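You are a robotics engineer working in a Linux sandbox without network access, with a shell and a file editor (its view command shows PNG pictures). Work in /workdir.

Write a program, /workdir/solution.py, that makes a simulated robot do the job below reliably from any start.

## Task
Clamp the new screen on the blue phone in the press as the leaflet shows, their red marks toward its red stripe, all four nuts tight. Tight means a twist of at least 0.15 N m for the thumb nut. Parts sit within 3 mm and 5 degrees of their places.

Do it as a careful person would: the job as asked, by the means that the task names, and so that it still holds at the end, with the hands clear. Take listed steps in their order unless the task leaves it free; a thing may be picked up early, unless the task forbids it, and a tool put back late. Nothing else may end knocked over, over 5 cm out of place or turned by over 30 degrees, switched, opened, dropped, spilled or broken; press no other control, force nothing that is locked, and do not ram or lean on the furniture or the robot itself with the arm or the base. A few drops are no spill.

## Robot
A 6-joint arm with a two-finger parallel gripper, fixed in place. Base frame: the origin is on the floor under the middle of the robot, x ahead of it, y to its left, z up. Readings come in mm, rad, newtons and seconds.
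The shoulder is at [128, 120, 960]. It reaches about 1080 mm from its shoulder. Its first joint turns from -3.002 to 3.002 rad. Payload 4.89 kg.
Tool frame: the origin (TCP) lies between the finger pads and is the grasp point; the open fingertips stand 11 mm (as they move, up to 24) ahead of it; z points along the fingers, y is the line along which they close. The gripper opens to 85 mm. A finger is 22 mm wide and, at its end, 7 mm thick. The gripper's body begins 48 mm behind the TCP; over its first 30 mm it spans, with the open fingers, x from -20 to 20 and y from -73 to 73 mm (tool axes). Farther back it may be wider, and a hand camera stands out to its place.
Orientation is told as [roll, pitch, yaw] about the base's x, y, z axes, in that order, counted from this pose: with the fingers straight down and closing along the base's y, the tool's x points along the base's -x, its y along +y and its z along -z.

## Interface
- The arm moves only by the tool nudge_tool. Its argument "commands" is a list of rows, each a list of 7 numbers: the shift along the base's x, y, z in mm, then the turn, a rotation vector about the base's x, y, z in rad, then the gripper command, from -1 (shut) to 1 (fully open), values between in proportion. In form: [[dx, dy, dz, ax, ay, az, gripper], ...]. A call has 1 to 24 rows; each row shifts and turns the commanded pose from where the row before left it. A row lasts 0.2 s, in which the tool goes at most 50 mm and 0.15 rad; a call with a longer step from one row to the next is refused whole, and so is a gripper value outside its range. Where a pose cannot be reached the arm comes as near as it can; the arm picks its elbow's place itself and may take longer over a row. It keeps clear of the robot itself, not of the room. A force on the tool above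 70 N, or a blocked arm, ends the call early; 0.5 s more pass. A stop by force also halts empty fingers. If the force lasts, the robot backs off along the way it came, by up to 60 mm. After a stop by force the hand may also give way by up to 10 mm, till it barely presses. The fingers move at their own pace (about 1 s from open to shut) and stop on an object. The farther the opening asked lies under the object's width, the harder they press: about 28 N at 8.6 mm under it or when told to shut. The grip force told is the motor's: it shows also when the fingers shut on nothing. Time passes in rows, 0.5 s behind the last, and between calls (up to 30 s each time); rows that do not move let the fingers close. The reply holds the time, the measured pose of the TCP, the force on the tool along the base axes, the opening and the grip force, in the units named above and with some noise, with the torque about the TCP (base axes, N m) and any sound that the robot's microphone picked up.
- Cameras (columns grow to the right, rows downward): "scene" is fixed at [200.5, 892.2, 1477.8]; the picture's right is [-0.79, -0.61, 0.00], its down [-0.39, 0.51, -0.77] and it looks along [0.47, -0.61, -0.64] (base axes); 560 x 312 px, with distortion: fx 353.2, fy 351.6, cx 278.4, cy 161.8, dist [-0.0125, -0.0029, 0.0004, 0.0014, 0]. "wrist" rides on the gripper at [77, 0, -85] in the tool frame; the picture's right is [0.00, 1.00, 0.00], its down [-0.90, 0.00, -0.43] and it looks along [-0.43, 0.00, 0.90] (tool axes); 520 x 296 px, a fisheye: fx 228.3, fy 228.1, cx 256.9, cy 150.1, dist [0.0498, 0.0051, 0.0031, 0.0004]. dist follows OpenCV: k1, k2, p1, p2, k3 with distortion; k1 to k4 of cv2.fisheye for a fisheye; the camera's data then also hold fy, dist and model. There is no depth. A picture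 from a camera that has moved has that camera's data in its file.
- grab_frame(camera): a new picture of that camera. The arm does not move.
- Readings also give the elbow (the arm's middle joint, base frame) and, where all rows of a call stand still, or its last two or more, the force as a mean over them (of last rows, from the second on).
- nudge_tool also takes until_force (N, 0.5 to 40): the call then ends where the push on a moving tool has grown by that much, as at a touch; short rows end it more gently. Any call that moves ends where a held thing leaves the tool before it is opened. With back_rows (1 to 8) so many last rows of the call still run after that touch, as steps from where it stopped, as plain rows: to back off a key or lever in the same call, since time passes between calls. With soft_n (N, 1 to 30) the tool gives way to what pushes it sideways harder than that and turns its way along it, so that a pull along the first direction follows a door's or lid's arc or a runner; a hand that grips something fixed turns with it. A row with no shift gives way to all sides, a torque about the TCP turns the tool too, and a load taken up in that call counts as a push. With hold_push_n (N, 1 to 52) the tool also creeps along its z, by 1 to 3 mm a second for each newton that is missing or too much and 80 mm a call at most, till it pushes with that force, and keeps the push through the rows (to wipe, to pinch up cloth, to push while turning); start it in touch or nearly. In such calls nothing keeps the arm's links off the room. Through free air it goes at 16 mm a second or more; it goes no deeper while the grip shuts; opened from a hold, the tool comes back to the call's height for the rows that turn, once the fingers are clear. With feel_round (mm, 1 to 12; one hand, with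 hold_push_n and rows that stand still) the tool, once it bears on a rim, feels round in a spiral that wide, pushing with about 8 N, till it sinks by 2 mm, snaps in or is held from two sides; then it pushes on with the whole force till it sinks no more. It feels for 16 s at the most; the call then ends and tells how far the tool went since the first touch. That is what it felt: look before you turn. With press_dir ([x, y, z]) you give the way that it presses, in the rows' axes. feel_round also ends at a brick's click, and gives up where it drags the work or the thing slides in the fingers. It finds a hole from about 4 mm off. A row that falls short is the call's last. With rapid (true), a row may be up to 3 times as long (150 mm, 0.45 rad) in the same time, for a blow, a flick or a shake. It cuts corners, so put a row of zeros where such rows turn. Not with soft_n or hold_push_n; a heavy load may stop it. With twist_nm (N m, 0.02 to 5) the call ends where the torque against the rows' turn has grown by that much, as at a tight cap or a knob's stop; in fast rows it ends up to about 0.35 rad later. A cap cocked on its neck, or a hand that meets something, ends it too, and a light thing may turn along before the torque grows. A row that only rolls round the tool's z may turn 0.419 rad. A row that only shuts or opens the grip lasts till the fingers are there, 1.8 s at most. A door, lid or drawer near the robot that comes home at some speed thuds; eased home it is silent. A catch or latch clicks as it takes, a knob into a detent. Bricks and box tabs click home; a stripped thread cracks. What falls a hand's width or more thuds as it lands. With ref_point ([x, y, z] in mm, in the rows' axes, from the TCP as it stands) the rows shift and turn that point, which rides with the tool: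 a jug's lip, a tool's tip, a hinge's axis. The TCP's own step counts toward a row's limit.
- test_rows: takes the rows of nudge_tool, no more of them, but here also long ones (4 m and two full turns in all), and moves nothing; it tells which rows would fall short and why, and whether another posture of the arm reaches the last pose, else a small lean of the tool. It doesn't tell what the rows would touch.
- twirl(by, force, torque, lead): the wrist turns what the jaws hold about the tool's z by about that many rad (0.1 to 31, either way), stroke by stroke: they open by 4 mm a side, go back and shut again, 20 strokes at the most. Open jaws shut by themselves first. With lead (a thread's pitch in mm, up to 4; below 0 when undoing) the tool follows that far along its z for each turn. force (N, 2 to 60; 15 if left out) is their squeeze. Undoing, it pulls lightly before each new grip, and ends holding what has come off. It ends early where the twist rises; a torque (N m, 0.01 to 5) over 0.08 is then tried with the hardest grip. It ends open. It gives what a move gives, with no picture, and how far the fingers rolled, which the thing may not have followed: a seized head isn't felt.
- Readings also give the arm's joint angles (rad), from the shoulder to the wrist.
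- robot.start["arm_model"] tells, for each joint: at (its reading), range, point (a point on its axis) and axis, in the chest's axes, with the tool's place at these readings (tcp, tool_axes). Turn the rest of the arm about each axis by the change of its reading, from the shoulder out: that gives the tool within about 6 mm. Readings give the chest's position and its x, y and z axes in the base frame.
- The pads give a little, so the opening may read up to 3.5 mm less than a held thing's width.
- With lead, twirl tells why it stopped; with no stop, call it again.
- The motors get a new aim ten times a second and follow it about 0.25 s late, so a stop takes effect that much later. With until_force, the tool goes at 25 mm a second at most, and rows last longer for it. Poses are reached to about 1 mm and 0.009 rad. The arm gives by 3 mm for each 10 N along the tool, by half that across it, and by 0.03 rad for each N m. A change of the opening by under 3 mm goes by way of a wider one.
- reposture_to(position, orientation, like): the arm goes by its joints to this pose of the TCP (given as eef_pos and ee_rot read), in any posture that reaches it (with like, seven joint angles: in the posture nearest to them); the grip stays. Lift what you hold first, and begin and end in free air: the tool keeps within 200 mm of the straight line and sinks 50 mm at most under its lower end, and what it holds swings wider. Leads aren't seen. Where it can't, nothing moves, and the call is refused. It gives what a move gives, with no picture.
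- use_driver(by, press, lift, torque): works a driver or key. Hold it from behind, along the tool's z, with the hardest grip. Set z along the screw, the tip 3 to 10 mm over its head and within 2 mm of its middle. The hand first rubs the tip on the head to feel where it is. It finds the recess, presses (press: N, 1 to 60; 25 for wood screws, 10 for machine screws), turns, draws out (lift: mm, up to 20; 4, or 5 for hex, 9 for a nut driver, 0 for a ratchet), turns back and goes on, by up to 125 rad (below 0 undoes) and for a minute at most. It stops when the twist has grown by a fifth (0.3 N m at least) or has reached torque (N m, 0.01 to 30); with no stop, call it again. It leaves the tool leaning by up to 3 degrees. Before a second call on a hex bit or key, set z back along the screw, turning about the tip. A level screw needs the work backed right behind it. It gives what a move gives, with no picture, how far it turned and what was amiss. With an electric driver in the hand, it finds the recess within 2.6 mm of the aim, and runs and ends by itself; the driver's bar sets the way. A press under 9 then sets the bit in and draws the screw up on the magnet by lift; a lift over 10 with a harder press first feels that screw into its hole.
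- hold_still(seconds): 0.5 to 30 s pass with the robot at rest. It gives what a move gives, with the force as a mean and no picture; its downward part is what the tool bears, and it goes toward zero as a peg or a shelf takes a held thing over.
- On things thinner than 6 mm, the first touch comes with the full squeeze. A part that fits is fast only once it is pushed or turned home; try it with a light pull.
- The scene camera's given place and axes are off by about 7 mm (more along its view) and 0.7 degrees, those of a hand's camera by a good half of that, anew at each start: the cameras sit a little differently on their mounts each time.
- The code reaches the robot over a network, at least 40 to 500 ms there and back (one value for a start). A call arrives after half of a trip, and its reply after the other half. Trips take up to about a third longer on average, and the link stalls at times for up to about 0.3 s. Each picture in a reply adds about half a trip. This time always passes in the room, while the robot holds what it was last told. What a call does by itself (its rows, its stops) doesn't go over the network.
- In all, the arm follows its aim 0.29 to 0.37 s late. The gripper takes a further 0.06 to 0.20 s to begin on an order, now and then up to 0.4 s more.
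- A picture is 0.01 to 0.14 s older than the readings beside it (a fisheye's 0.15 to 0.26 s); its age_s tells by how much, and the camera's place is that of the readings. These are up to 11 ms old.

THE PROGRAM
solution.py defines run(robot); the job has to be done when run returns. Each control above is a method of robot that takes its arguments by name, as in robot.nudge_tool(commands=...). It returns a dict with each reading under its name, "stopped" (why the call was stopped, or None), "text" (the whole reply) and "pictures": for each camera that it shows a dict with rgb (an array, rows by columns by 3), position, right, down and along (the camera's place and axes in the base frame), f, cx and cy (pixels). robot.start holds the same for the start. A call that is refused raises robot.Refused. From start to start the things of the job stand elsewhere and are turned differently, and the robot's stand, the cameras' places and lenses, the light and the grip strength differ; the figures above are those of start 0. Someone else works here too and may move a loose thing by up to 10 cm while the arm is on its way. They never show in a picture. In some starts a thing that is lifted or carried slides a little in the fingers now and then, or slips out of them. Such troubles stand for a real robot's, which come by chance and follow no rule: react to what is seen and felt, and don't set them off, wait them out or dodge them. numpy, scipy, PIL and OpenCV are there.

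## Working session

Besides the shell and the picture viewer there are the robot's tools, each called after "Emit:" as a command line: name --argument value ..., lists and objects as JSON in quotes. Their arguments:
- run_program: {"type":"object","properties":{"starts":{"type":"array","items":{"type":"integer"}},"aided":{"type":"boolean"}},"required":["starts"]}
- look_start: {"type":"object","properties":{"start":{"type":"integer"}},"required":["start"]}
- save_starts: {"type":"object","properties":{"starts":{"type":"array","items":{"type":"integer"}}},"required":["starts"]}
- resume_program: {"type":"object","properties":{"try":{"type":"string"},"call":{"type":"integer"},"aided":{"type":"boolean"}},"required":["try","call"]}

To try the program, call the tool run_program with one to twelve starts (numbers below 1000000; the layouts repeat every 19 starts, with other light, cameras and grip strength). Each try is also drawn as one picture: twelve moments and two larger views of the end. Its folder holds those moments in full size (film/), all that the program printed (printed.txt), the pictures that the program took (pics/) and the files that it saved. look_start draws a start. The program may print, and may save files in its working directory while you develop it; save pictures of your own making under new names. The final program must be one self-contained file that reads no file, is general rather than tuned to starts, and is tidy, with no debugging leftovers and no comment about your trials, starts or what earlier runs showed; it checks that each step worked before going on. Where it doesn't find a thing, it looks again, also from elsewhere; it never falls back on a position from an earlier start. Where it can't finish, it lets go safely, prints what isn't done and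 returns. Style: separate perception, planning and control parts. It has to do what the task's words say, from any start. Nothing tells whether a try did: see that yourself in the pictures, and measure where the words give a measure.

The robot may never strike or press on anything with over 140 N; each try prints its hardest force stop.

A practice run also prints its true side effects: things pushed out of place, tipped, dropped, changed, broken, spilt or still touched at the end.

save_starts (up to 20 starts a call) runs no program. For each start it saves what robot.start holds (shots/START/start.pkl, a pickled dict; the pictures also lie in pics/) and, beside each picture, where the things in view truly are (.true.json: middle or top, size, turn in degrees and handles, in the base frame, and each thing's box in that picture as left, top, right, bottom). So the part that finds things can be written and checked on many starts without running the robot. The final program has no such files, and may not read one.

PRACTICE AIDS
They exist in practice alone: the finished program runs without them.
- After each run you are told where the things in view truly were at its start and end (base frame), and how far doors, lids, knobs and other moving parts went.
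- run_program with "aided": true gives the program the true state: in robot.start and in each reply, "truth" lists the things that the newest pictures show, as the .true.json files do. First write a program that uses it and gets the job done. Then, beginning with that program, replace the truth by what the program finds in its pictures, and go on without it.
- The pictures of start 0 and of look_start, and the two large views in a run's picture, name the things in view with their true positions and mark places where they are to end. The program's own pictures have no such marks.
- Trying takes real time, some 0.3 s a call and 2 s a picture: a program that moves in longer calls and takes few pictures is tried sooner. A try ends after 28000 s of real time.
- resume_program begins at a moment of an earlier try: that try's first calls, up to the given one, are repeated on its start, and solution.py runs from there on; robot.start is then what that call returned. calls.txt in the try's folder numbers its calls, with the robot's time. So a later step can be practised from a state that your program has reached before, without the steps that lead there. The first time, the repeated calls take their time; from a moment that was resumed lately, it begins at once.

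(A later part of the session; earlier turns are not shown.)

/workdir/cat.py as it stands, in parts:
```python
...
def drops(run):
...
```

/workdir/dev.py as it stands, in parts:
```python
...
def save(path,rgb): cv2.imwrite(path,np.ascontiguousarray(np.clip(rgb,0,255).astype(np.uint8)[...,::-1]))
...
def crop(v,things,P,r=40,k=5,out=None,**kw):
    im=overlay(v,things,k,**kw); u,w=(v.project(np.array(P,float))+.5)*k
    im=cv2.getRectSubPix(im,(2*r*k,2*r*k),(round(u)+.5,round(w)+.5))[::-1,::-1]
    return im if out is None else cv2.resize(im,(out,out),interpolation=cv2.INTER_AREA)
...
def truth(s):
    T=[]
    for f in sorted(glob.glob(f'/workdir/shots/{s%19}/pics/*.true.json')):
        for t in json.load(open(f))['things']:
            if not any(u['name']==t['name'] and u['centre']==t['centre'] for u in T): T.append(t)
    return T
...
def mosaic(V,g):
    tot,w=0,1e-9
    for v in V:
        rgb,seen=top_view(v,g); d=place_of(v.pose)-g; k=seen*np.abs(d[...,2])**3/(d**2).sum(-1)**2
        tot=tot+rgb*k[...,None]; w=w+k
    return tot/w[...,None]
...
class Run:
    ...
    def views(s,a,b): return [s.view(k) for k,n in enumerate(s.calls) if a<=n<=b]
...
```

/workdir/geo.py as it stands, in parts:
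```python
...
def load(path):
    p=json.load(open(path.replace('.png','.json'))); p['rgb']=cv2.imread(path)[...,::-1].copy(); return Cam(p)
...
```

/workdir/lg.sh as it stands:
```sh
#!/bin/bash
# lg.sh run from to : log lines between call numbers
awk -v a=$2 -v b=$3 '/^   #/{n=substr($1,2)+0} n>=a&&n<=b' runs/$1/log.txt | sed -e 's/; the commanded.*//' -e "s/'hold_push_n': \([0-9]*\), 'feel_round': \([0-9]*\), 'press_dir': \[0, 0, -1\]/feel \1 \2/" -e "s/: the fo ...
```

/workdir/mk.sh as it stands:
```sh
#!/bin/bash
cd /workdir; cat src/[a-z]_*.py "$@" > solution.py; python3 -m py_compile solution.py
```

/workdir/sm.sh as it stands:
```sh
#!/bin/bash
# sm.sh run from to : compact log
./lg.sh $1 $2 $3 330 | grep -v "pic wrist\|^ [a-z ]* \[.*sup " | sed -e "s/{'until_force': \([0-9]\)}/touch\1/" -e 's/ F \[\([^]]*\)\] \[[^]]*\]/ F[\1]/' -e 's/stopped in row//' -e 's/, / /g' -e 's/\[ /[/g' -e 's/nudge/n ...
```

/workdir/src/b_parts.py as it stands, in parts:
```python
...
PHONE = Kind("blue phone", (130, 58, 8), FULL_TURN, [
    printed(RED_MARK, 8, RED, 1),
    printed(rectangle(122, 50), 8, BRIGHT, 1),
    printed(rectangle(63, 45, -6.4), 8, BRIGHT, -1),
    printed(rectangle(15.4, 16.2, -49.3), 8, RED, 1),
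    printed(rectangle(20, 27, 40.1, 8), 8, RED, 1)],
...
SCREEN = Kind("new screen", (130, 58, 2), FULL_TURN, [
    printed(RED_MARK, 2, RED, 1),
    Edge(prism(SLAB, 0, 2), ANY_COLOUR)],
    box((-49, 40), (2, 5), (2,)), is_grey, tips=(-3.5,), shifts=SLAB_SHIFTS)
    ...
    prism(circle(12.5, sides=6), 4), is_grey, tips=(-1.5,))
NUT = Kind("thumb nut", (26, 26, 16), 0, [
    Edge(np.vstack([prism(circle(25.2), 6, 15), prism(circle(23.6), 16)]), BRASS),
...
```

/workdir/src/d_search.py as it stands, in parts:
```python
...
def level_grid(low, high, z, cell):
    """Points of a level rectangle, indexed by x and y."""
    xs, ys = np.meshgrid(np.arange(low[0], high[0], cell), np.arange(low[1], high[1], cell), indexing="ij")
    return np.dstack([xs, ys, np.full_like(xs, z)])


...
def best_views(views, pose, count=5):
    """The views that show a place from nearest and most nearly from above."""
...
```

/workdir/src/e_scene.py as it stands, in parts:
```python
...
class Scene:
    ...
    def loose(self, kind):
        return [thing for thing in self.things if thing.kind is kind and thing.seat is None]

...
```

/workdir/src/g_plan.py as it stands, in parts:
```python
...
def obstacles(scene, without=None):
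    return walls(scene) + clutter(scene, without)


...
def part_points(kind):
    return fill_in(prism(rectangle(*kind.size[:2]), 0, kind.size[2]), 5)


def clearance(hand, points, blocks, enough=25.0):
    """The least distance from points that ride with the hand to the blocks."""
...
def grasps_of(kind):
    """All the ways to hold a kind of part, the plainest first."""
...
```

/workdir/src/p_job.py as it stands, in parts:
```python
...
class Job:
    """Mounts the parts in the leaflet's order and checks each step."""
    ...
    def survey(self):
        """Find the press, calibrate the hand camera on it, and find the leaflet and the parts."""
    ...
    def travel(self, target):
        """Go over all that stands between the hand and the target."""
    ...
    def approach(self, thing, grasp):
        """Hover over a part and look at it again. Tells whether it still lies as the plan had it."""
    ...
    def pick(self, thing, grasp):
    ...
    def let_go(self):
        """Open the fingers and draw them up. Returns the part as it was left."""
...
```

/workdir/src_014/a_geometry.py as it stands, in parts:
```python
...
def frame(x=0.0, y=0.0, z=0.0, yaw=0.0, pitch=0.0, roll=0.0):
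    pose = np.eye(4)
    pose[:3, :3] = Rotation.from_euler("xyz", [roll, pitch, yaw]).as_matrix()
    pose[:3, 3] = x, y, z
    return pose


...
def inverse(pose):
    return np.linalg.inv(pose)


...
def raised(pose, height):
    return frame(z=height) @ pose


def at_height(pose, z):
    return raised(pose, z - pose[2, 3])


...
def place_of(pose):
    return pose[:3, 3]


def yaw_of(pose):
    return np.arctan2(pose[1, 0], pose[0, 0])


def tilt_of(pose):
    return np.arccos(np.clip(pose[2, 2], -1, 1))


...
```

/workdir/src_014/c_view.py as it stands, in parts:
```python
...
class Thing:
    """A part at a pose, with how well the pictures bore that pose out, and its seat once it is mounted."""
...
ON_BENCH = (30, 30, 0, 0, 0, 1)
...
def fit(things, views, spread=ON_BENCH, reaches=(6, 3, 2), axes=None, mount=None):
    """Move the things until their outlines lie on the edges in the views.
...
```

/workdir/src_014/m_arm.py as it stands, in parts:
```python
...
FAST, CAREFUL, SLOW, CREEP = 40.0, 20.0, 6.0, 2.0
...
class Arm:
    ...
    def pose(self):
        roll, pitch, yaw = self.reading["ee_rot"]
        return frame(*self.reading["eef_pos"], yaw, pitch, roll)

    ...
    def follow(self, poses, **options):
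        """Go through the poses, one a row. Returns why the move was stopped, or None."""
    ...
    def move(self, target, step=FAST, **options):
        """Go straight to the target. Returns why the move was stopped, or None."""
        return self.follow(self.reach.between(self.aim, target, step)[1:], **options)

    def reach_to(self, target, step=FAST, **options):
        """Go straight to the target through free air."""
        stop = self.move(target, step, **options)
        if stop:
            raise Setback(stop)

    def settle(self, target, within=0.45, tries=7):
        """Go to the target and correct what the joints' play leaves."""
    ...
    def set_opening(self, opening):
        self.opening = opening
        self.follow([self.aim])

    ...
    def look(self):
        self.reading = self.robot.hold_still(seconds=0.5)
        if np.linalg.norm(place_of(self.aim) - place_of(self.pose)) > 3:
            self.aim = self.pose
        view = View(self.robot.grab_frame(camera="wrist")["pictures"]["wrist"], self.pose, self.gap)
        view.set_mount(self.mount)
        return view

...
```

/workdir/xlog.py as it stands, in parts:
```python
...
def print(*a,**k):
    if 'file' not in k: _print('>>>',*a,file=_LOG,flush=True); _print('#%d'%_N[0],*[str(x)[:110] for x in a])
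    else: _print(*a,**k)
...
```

View /workdir/v/a.png

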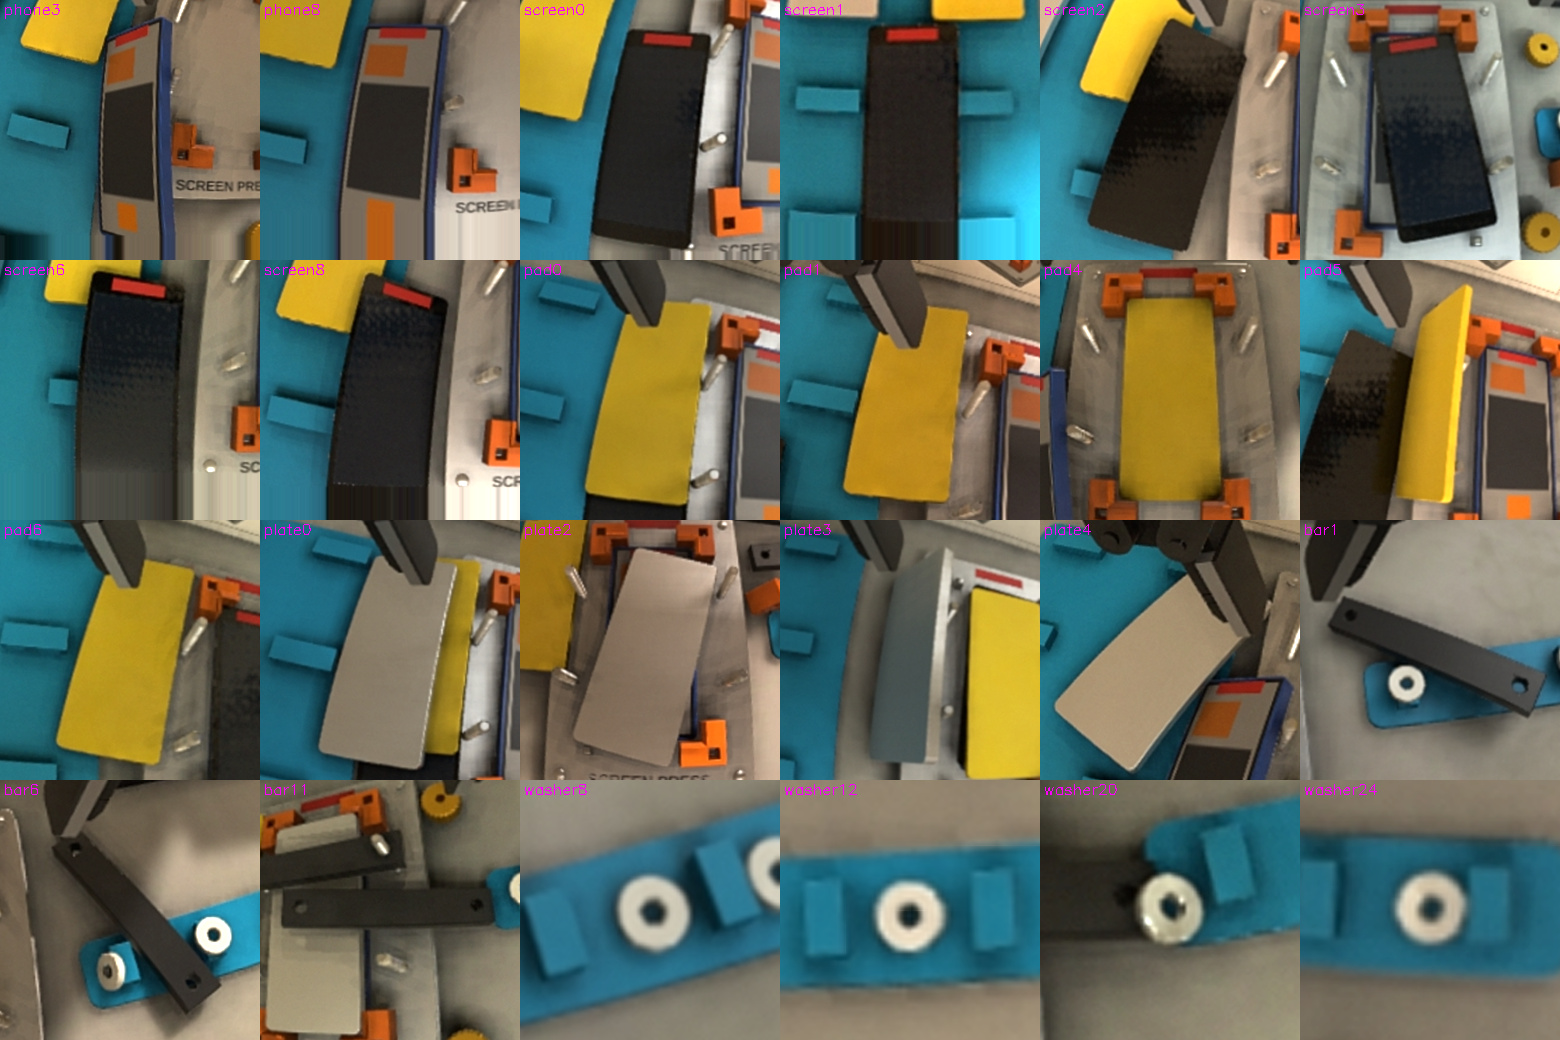

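```bash
cd /workdir && for a in "53 953 967" "54 597 609" "53 1254 1265" "55 1738 1748" "58 622 632"; do set -- $a; echo "== $1"; ./sm.sh 015_start$1 $2 $3 150 | grep -v STOCK | (grep "PLAN\|TRACK\|SETTLE\|touch\|>>>" -B0 -A0 --no-group-separator; ) ; ./sm.sh 015_start$1 $(($3-1)) $(($3-1)) 150 | head -1; done
```

```text
== 53
TRACK rubber pad [690.72 483.22 751.53] rpy [18.19 0.2 178.4 ] sup 1.00 seen 0.97 moved [0.19 -0.12 0.04] -0.0
 #956 n4 touch6 t 1754.0 [678.3 489.6 773.8] [-18.39 -0.17 -2.01] F[-0.1 -0.2 -0.5] gap 66.7 0.1 
SETTLE [678.82 489.02 775.12] [-18.19 -0.2 -1.6 ]
 #965 n4 touch4 t 1765.7 [679.6 489.6 771.5] [-17.88 0 -1.49] F[-0.2 -1.0 2.2] gap 66.7 0.0 STOP  4 FORCE
>>> Looking again: the rubber pad isn't in the fingers
 #966 n1 t 1767.5 [679.6 494.0 775.3] [-16.96 -0.11 -1.43] F[0.49 6.32 6.2] gap 45.2 4.3 
== 54
 #598 n4 touch6 t 1109.1 [697.9 534.8 773.9] [-8.48 0 -0.11] F[-1.2 2.0 5.7] gap 66.8 1.6 
SETTLE [698.05 534.45 771.81] [-8.69 0.2 -0.06]
 #607 n4 touch4 t 1120.5 [698.1 535.7 773.1] [-8.02 -0.11 0.11] F[-1.0 0.0 4.3] gap 66.4 0.3 STOP  4 FORCE
>>> Looking again: the new screen isn't in the fingers
 #608 n1 t 1122.2 [698.1 539.1 776.8] [-7.51 -0.29 0.29] F[-1.38 4.04 8.15] gap 45.8 3.4 
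== 53
PLAN ('pressure plate [682.27 501.27 751.08] rpy [-13.87 0.12 -2.18] sup 0.99 seen 1.00' 'grasp' ([0.  0  19.51]) ([0. 0 0.]) 'cost 0' 'seat' ([0. 0 1
TRACK pressure plate [682. 501.63 750.99] rpy [-13.87 0.11 -2.2 ] sup 0.95 seen 1.00 moved [-0.27 0.36 -0.09] -0.0
 #1261 n4 touch6 t 2228.9 [681.7 506.5 777.2] [-13.69 0 -2.01] F[0.0 -0.1 2.2] gap 66.3 0.3 
SETTLE [682.21 506.3 776.93] [-13.87 0.11 -2.2 ]
 #1263 n4 touch4 t 2231.7 [681.8 506.8 777.0] [-13.58 0.06 -1.89] F[-1.2 -0.2 1.8] gap 66.3 1.0 STOP  4 FORCE
>>> Looking again: the pressure plate isn't in the fingers
 #1264 n1 t 2233.3 [681.9 506.2 780.8] [-13.92 -0.11 -2.01] F[-0.64 -0.08 7.53] gap 44.9 1.8 
== 55
PLAN ('washer [762.78 59.33 745.09] rpy [8.16 0.25 0.3 ] sup 0.97 seen 1.00' 'grasp' ([0.  0  22.56]) ([0. 0 0.]) 'cost 0' 'seat' ([30. -48. 32.]))
TRACK washer [762.57 59.43 745.11] rpy [8.16 0.25 0.3 ] sup 0.92 seen 1.00 moved [-0.22 0.1 0.02] 0.0
 #1743 n4 touch6 t 3618.6 [762.3 56.1 773.1] [8.37 0.11 0.29] F[0.1 -0.2 0.8] gap 26.3 0.4 
SETTLE [762.68 56.23 774.44] [8.16 0.25 0.3 ]
 #1746 n4 touch4 t 3623.1 [762.2 55.8 773.1] [8.31 0.17 0.29] F[-0.7 0.3 1.5] gap 26.5 0.0 STOP  4 FORCE
>>> Looking again: the washer isn't in the fingers
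 #1747 n1 t 3624.9 [762.7 56.5 775.0] [8.54 0.11 0.4 ] F[0.04 1.94 3.17] gap 5.5 1.7 
== 58
PLAN ('new screen [765.35 345.94 759.97] rpy [-0.55 0.37 9.91] sup 0.87 seen 1.00' 'grasp' ([0.  0  16.01]) ([0. 0 0.]) 'cost 0' 'seat' ([0. 0 8.]))
TRACK new screen [765.47 346.09 759.97] rpy [-0.55 0.37 9.8 ] sup 0.87 seen 1.00 moved [0.12 0.15 0 ] -0.1
 #627 n4 touch6 t 1040.4 [764.3 346.2 783.0] [-0.63 0 9.74] F[1.0 0.1 0.8] gap 66.4 0.1 
SETTLE [765.54 346.26 782.98] [-0.55 0.37 9.8 ]
 #630 n4 touch4 t 1043.9 [765.8 346.4 777.3] [-0.17 0.29 9.68] F[0.1 -0.9 1.4] gap 66.4 0.3 
>>> Looking again: the new screen isn't in the fingers
 #631 n1 t 1046.2 [766.7 346.6 783.8] [-0.17 0.4 9.63] F[-1.85 -0.58 11.83] gap 45.5 5.3 
```

```bash
cd /workdir && export OMP_NUM_THREADS=1 OPENBLAS_NUM_THREADS=1 && cat > t12.py <<'E'
from cat import *
R=Run('015_start58'); T=pickle.load(open('runs/015_start58/truth.pkl','rb'))
print({x['name']:(x['centre'],x['size'],x['yaw']) for c,t in T for x in t if 'mat' in x['name']})
V=R.views(1826-400,1864)[-11:] if 0 else R.views(1388,1424)
def top(V,x0,x1,y0,y1,z,c):
    g=level_grid((x0,y0),(x1,y1),z,c); m=mosaic(V,g); m=np.ascontiguousarray(np.clip(m*1.3,0,255).astype(np.uint8))
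    for x in range(int(np.ceil(x0/20))*20,x1,20): cv2.putText(m,str(x),(0,int((x-x0)/c)+4),0,.35,(255,255,0)); cv2.line(m,(28,int((x-x0)/c)),(36,int((x-x0)/c)),(255,255,0))
    for y in range(int(np.ceil(y0/20))*20,y1,20): cv2.putText(m,str(y),(int((y-y0)/c)-10,10),0,.35,(255,255,0)); cv2.line(m,(int((y-y0)/c),12),(int((y-y0)/c),20),(255,255,0))
    return m
a=top(V,590,930,420,650,752,.5); b=top(V,730,815,70,290,752,.25); b=cv2.copyMakeBorder(b,0,0,0,0,0)
D=drops('015_start60'); d=[x for x in D if x['name']=='thumb nut'][3]; P=np.array(d['true']['centre']); W=best_views(d['R'].views(d['n']+3,d['b']),frame(*P),4)
c=np.hstack([crop(v,[],P,22,5) for v in W]); c=cv2.copyMakeBorder(c,0,680-340-220,0,0,0)
save('v/a.png',np.hstack([a,np.vstack([b,c])]))
E
python3 t12.py; grep -m30 "^   [a-z].* sup" runs/015_start58/log.txt | head -18 | grep "washer\|phone\|pad\|screen\|plate" | cut -c1-90
```

```text
{}
   blue phone [684.82 487.38 752.  ] rpy [0.   0.   0.53] sup 1.00 seen 1.00 
   new screen [683.93 579.46 752.  ] rpy [0.   0.   0.53] sup 0.92 seen 1.00 
   rubber pad [838.77 489.55 752.  ] rpy [   0.      0.   -179.52] sup 0.96 seen 1.00 
   pressure plate [837.74 580.65 752.  ] rpy [0.   0.   0.52] sup 0.99 seen 1.00 
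   washer [764.58 248.28 752.  ] rpy [ 0.  0. -0.] sup 1.00 seen 1.00 
   washer [764.91 202.1  752.  ] rpy [ 0.    0.   -0.11] sup 0.95 seen 1.00 
   washer [765.35 156.03 752.  ] rpy [ 0.    0.   -0.05] sup 0.94 seen 1.00 
   washer [765.74 109.95 752.  ] rpy [0.   0.   0.01] sup 0.94 seen 1.00 
```

View /workdir/v/a.png

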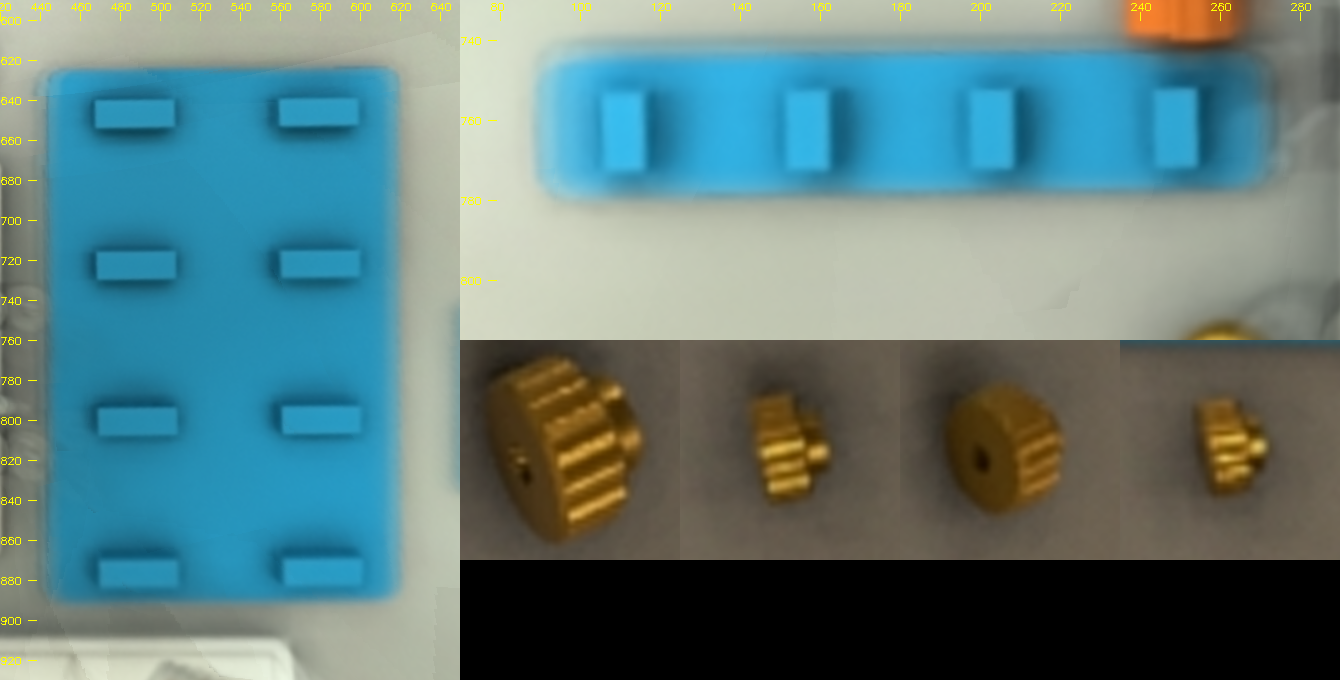

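```bash
cd /workdir && cat > xpinch.py <<'E'


def _do(job):
    job.survey(); arm=job.arm; sc=job.scene
    th=sc.loose(PHONE)[0]; g=grasps_of(PHONE)[0]
    th=sc.loose(SCREEN)[0]; g=min(grasps_of(SCREEN)[:2],key=lambda g:abs(yaw_of(th.pose@g.hand)))
    job.approach(th,g); job.pick(th,g)
    sc.rests=[r for r in sc.rests if r.pose[2,3]<sc.bench+1]
    place=sc.press@frame(-150,-20,-12,np.pi/2)
    pts=part_points(SCREEN); bl=obstacles(sc)
    places=[p for p in (sc.press@frame(x,y,-12,w) for x in range(-130,130,10) for y in range(-260,-90,10) for w in (0,np.pi/2)) if clearance(p,pts,bl)>6 and p[0,3]<sc.press[0,3]+60]
    if places: place=max(places,key=lambda p:clearance(p,pts,bl))
    else: place=sc.press.copy()
    print('place',place_of(place))
    hand=place@inverse(job.held.pose); job.travel(raised(hand,20)); arm.move(raised(hand,-4),CREEP,until_force=3); th=job.let_go(); th.pose=at_height(th.pose,place[2,3]); sc.things.append(th)
    for push,sq,pitch in [(0,14,0),(0,2,0),(6,2,0),(6,4,0),(15,2,0),(15,4,0),(15,14,0),(30,2,0),(30,4,0),(30,14,0),(15,3,13),(15,3,25),(15,14,25),(45,14,0),(45,4,0)]:
        g=[x for x in grasps_of(SCREEN) if abs(np.degrees(tilt_of(x.hand))-pitch)<1 and abs(x.hand[0,3])<9 and x.cost==pitch]
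        g=min(g,key=lambda g:abs(yaw_of(th.pose@g.hand))+10*(g.hand[0,2]*np.cos(yaw_of(g.hand))<0))
        arm.opening=66; job.travel(raised(th.pose@g.hand,45)); v=arm.look()
        s=Thing(SCREEN,th.pose); fit([s],[v],ON_BENCH,(14,9,5,3,2)); th.pose=s.pose
        hand=th.pose@g.hand; arm.reach_to(raised(hand,10),SLOW); arm.settle(raised(hand,10),within=.7); arm.move(raised(hand,-3),CREEP,until_force=3)
        z0=arm.pose[2,3]
        if push:
            arm.follow([arm.aim]*5,hold_push_n=push); arm.aim=arm.pose; z1=arm.pose[2,3]
            arm.opening=58-sq; arm.follow([arm.aim]*5,hold_push_n=push); arm.aim=arm.pose
        else: z1=z0; arm.set_opening(58-sq)
        a=(round(z0-place[2,3],1),round(z1-place[2,3],1),round(arm.pose[2,3]-place[2,3],1),arm.gap,arm.reading['finger_force'],arm.reading['ft_force'][2])
        arm.move(raised(arm.aim,push*.3+12),CREEP); v=arm.look(); s=Thing(SCREEN,th.pose); fit([s],[v],ON_BENCH,(3,2))
        print(push,sq,pitch,*a,'|',arm.gap,arm.reading['finger_force'],'still %.2f'%s.support)
        arm.move(raised(hand,0),CREEP,until_force=3); arm.set_opening(66); arm.move(raised(arm.aim,20),SLOW)
Job.do=_do
Job.undone=lambda j:[]
E
./mk.sh xlog.py xpinch.py
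```

```text
(no output)
```

Emit:
run_program --starts '[1,20]'

```text
start 1: the program ran to its end; ended at 516 s after 314 calls; force stops 0; side effects: none; picture: runs/016_start1/film.png
truly, at the start (base frame, mm): blue phone middle [684.0, 487.0, 756.0], turned -89.0 degrees; new screen middle [683.0, 579.0, 753.0], turned -89.0 degrees; yellow rubber pad middle [838.0, 488.0, 754.0], turned -89.0 degrees; pressure plate middle [837.0, 580.0, 756.0], turned -89.0 degrees; clamp bar middle [883.0, 94.0, 744.0], turned 1.0 degrees; clamp bar middle [882.0, 185.0, 744.0], turned -91.0 degrees; corner stop middle [604.0, 317.0, 749.0], turned -123.0 degrees; nylon washer middle [764.0, 248.0, 754.0], turned -90.0 degrees; corner stop middle [684.0, 225.0, 749.0], turned 152.0 degrees; nylon washer middle [764.0, 202.0, 754.0], turned -90.0 degrees; corner stop middle [821.0, 143.0, 749.0], turned 3.0 degrees; nylon washer middle [765.0, 156.0, 754.0], turned -90.0 degrees; corner stop middle [681.0, 174.0, 749.0], turned 122.0 degrees; nylon washer middle [765.0, 110.0, 754.0], turned -90.0 degrees; thumb nut middle [697.0, 275.0, 748.0], turned -109.0 degrees; thumb nut middle [621.0, 393.0, 748.0], turned -141.0 degrees
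truly, at the end (base frame, mm): blue phone middle [684.0, 487.0, 756.0], turned -89.0 degrees; new screen middle [626.0, 84.0, 741.0], turned -90.0 degrees; yellow rubber pad middle [838.0, 488.0, 754.0], turned -89.0 degrees; pressure plate middle [837.0, 580.0, 756.0], turned -89.0 degrees; clamp bar middle [883.0, 94.0, 744.0], turned 1.0 degrees; clamp bar middle [882.0, 185.0, 744.0], turned -91.0 degrees; corner stop middle [604.0, 317.0, 749.0], turned -123.0 degrees; nylon washer middle [764.0, 248.0, 754.0], turned -90.0 degrees; corner stop middle [684.0, 225.0, 749.0], turned 152.0 degrees; nylon washer middle [764.0, 202.0, 754.0], turned -90.0 degrees; corner stop middle [821.0, 143.0, 749.0], turned 3.0 degrees; nylon washer middle [765.0, 156.0, 754.0], turned -90.0 degrees; corner stop middle [681.0, 174.0, 749.0], turned 122.0 degrees; nylon washer middle [765.0, 110.0, 754.0], turned -90.0 degrees; thumb nut middle [697.0, 275.0, 748.0], turned -109.0 degrees; thumb nut middle [621.0, 393.0, 748.0], turned -141.0 degrees
#72 place [637.03  94.15 739.9 ]
#91 0 14 0 17.3 17.3 19.7 57.9 33.8 5.5 | 57.9 33.9 still 0.51
#105 0 2 0 17.4 17.4 19.3 57.9 4.4 6.1 | 57.9 4.3 still 0.49
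#123 6 2 0 17.6 17.6 19.6 57.9 6.2 6.7 | 57.9 6.9 still 0.54
#138 6 4 0 17.4 17.3 19.4 58.0 13.7 6.4 | 58.0 13.9 still 0.71
#155 15 2 0 17.3 16.8 19.4 58.1 6.0 14.9 | 58.1 4.8 still 0.58
#170 15 4 0 17.6 17.0 19.6 58.1 14.5 14.4 | 58.1 13.7 still 0.51
#186 15 14 0 17.5 17.0 19.7 57.9 38.6 15.9 | 57.9 38.9 still 0.55
#201 30 2 0 17.2 16.2 19.1 58.3 9.0 28.3 | 57.8 6.3 still 0.60
#215 30 4 0 17.5 16.4 19.5 58.0 14.9 30.9 | 58.0 12.9 still 0.59
#230 30 14 0 17.4 16.3 19.4 58.2 36.5 31.7 | 58.2 35.4 still 0.60
#245 15 3 13 19.5 19.0 21.5 57.8 12.5 15.0 | 57.8 11.1 still 0.58
#261 15 3 25 20.7 19.9 22.1 58.0 11.2 18.6 | 58.0 10.3 still 0.64
#276 15 14 25 20.4 19.9 22.3 58.1 39.4 18.5 | 58.1 39.2 still 0.53
#293 45 14 0 17.6 15.6 19.5 58.0 38.1 45.7 | 58.0 34.3 still 0.57
#309 45 4 0 17.5 15.7 18.9 60.2 22.8 46.4 | 57.9 14.3 still 0.57
#314 The screen is clamped and all four nuts are tight.

start 20: the program ran to its end; ended at 452 s after 309 calls; force stops 0; side effects: none; picture: runs/016_start20/film.png
truly, at the start (base frame, mm): blue phone middle [684.0, 487.0, 756.0], turned -89.0 degrees; new screen middle [683.0, 579.0, 753.0], turned -89.0 degrees; yellow rubber pad middle [838.0, 488.0, 754.0], turned -89.0 degrees; pressure plate middle [837.0, 580.0, 756.0], turned -89.0 degrees; clamp bar middle [883.0, 94.0, 744.0], turned 1.0 degrees; clamp bar middle [882.0, 185.0, 744.0], turned -91.0 degrees; corner stop middle [604.0, 317.0, 749.0], turned -123.0 degrees; nylon washer middle [764.0, 248.0, 754.0], turned -90.0 degrees; corner stop middle [684.0, 225.0, 749.0], turned 152.0 degrees; nylon washer middle [764.0, 202.0, 754.0], turned -90.0 degrees; corner stop middle [821.0, 143.0, 749.0], turned 3.0 degrees; nylon washer middle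 [765.0, 156.0, 754.0], turned -90.0 degrees; corner stop middle [681.0, 174.0, 749.0], turned 122.0 degrees; nylon washer middle [765.0, 110.0, 754.0], turned -90.0 degrees; thumb nut middle [697.0, 275.0, 748.0], turned -109.0 degrees; thumb nut middle [621.0, 393.0, 748.0], turned -141.0 degrees
truly, at the end (base frame, mm): blue phone middle [684.0, 487.0, 756.0], turned -89.0 degrees; new screen middle [633.0, 93.0, 741.0], turned -90.0 degrees; yellow rubber pad middle [838.0, 488.0, 754.0], turned -89.0 degrees; pressure plate middle [837.0, 580.0, 756.0], turned -89.0 degrees; clamp bar middle [883.0, 94.0, 744.0], turned 1.0 degrees; clamp bar middle [882.0, 185.0, 744.0], turned -91.0 degrees; corner stop middle [604.0, 317.0, 749.0], turned -123.0 degrees; nylon washer middle [764.0, 248.0, 754.0], turned -90.0 degrees; corner stop middle [684.0, 225.0, 749.0], turned 152.0 degrees; nylon washer middle [764.0, 202.0, 754.0], turned -90.0 degrees; corner stop middle [821.0, 143.0, 749.0], turned 3.0 degrees; nylon washer middle [765.0, 156.0, 754.0], turned -90.0 degrees; corner stop middle [681.0, 174.0, 749.0], turned 122.0 degrees; nylon washer middle [765.0, 110.0, 754.0], turned -90.0 degrees; thumb nut middle [697.0, 275.0, 748.0], turned -109.0 degrees; thumb nut middle [621.0, 393.0, 748.0], turned -141.0 degrees
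#72 place [638.68  94.6  739.86]
#92 0 14 0 17.3 17.3 19.6 58.1 36.1 6.6 | 58.1 36.6 still 0.50
#107 0 2 0 17.7 17.7 19.3 57.8 10.1 4.5 | 57.8 9.5 still 0.59
#122 6 2 0 17.3 17.1 19.5 57.9 8.7 7.0 | 57.9 8.1 still 0.62
#136 6 4 0 17.4 17.3 19.5 57.9 17.3 4.5 | 57.9 17.4 still 0.65
#150 15 2 0 17.6 17.4 19.5 58.1 10.2 16.5 | 58.1 9.0 still 0.57
#166 15 4 0 17.6 16.6 19.6 58.4 17.5 14.1 | 58.4 17.3 still 0.55
#180 15 14 0 17.4 17.2 19.8 58.1 34.6 16.4 | 58.1 34.5 still 0.63
#197 30 2 0 17.5 16.5 19.2 58.6 14.2 31.3 | 57.9 7.2 still 0.64
#212 30 4 0 17.3 16.8 19.5 57.9 21.6 31.2 | 57.9 19.7 still 0.58
#226 30 14 0 17.4 16.6 19.6 58.2 36.1 28.1 | 58.2 33.9 still 0.54
#240 15 3 13 19.4 18.8 21.4 58.1 15.2 16.8 | 58.1 14.9 still 0.45
#255 15 3 25 20.4 19.8 22.2 58.1 14.1 17.3 | 58.1 12.7 still 0.36
#275 15 14 25 20.4 20.3 22.4 58.1 35.2 13.9 | 58.1 36.0 still 0.68
#289 45 14 0 17.6 15.8 19.6 58.2 35.5 44.7 | 58.2 33.1 still 0.49
#304 45 4 0 17.2 16.2 19.3 58.1 21.8 45.1 | 58.1 20.1 still 0.63
#309 The screen is clamped and all four nuts are tight.
```

```bash
cd /workdir && for k in "rubber pad" "new screen" washer; do echo $k; for f in runs/014_start4[2-7]/log.txt; do grep -B3 "INHAND $k" $f | grep -o "gap [0-9.]* [0-9.]*" | head -1; done | tr '\n' ';'; done; echo; ./sm.sh 015_start58 672 684 140 | grep -v "^ #.* n[0-9]* t.*gap 66"; ./sm.sh 015_start59 618 626 140 | grep -v STOCK
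```

```text
rubber pad
gap 57.7 31.1;gap 57.6 26.7;gap 57.9 30.8;gap 57.6 32.5;gap 57.7 43.8;gap 57.5 35.9;new screen
gap 58.1 30.8;gap 58.1 26.7;gap 57.9 30.3;gap 58.0 32.5;gap 58.2 43.6;gap 58.0 35.6;washer
gap 18.0 30.0;gap 18.2 26.9;gap 18.1 31.1;gap 18.0 31.7;gap 17.5 44.0;gap 17.6 35.9;
TRACK new screen [764.24 348.68 760.06] rpy [-0.46 0.32 7.72] sup 0.86 seen 1.00 moved [0.33 0.18 0 ] 0.1
SETTLE [764.31 348.82 783.07] [-0.46 0.32 7.72]
 #680 n1 t 1121.5 [764.3 350.8 779.4] [-0.11 0.63 8.14] F[-1.9 1.43 5.25] gap 58.1 23.9 
 #681 n3 t 1122.9 [764.6 349.0 791.3] [-0.57 0.57 8.02] F[0.1 0.5 0.6] gap 58.1 24.0 
 #682 n2 t 1124.2 [765.1 348.3 821.7] [-0.57 0.57 8.02] F[0.3 -0.6 0.0] gap 58.1 23.8 
DROP new screen at [-2.33 -3.45 56.86]
 #683 n2 t 1126.8 [768.9 355.3 821.2] [-0.23 0.29 0.11] F[0.1 0.2 0.02] gap 44.1 0.0 
>>> Looking again: the new screen isn't in the fingers
 #618 n6 t 1096.7 [706.0 456.9 812.3] [7.68 -6.02 2.81] F[-0.2 -0.5 -0.3] gap 66.0 0.1 
TRACK new screen [720.6 459.88 752.46] rpy [7.4 -5.79 2.95] sup 0.85 seen 1.00 moved [0.5 0.03 0.05] -0.0
 #621 n1 t 1100.0 [706.7 456.1 795.5] [7.68 -5.9 2.81] F[-0.3 -0.7 0.0] gap 66.0 0.1 
 #622 n4 touch6 t 1102.0 [706.2 457.1 774.7] [7.68 -6.02 2.81] F[0.8 0.8 -0.3] gap 65.4 0.1 
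SETTLE [707.18 457.12 774.04] [7.4 -5.79 2.95]
 #623 n1 t 1103.2 [706.1 457.0 774.7] [7.68 -6.02 2.81] F[0.07 1.0 -0.12] gap 65.9 0.1 
 #624 n1 t 1104.5 [707.6 457.3 774.3] [7.39 -5.61 2.81] F[-0.7 1.0 1.5] gap 65.9 0.2 
 #625 n4 touch4 t 1106.4 [707.7 457.8 769.1] [7.22 -5.61 2.81] F[-1.5 1.6 3.6] gap 66.6 0.1 
 #626 n1 t 1108.3 [707.7 456.2 772.3] [7.62 -5.79 2.81] F[-1.59 -2.94 8.52] gap 45.7 3.5 
```

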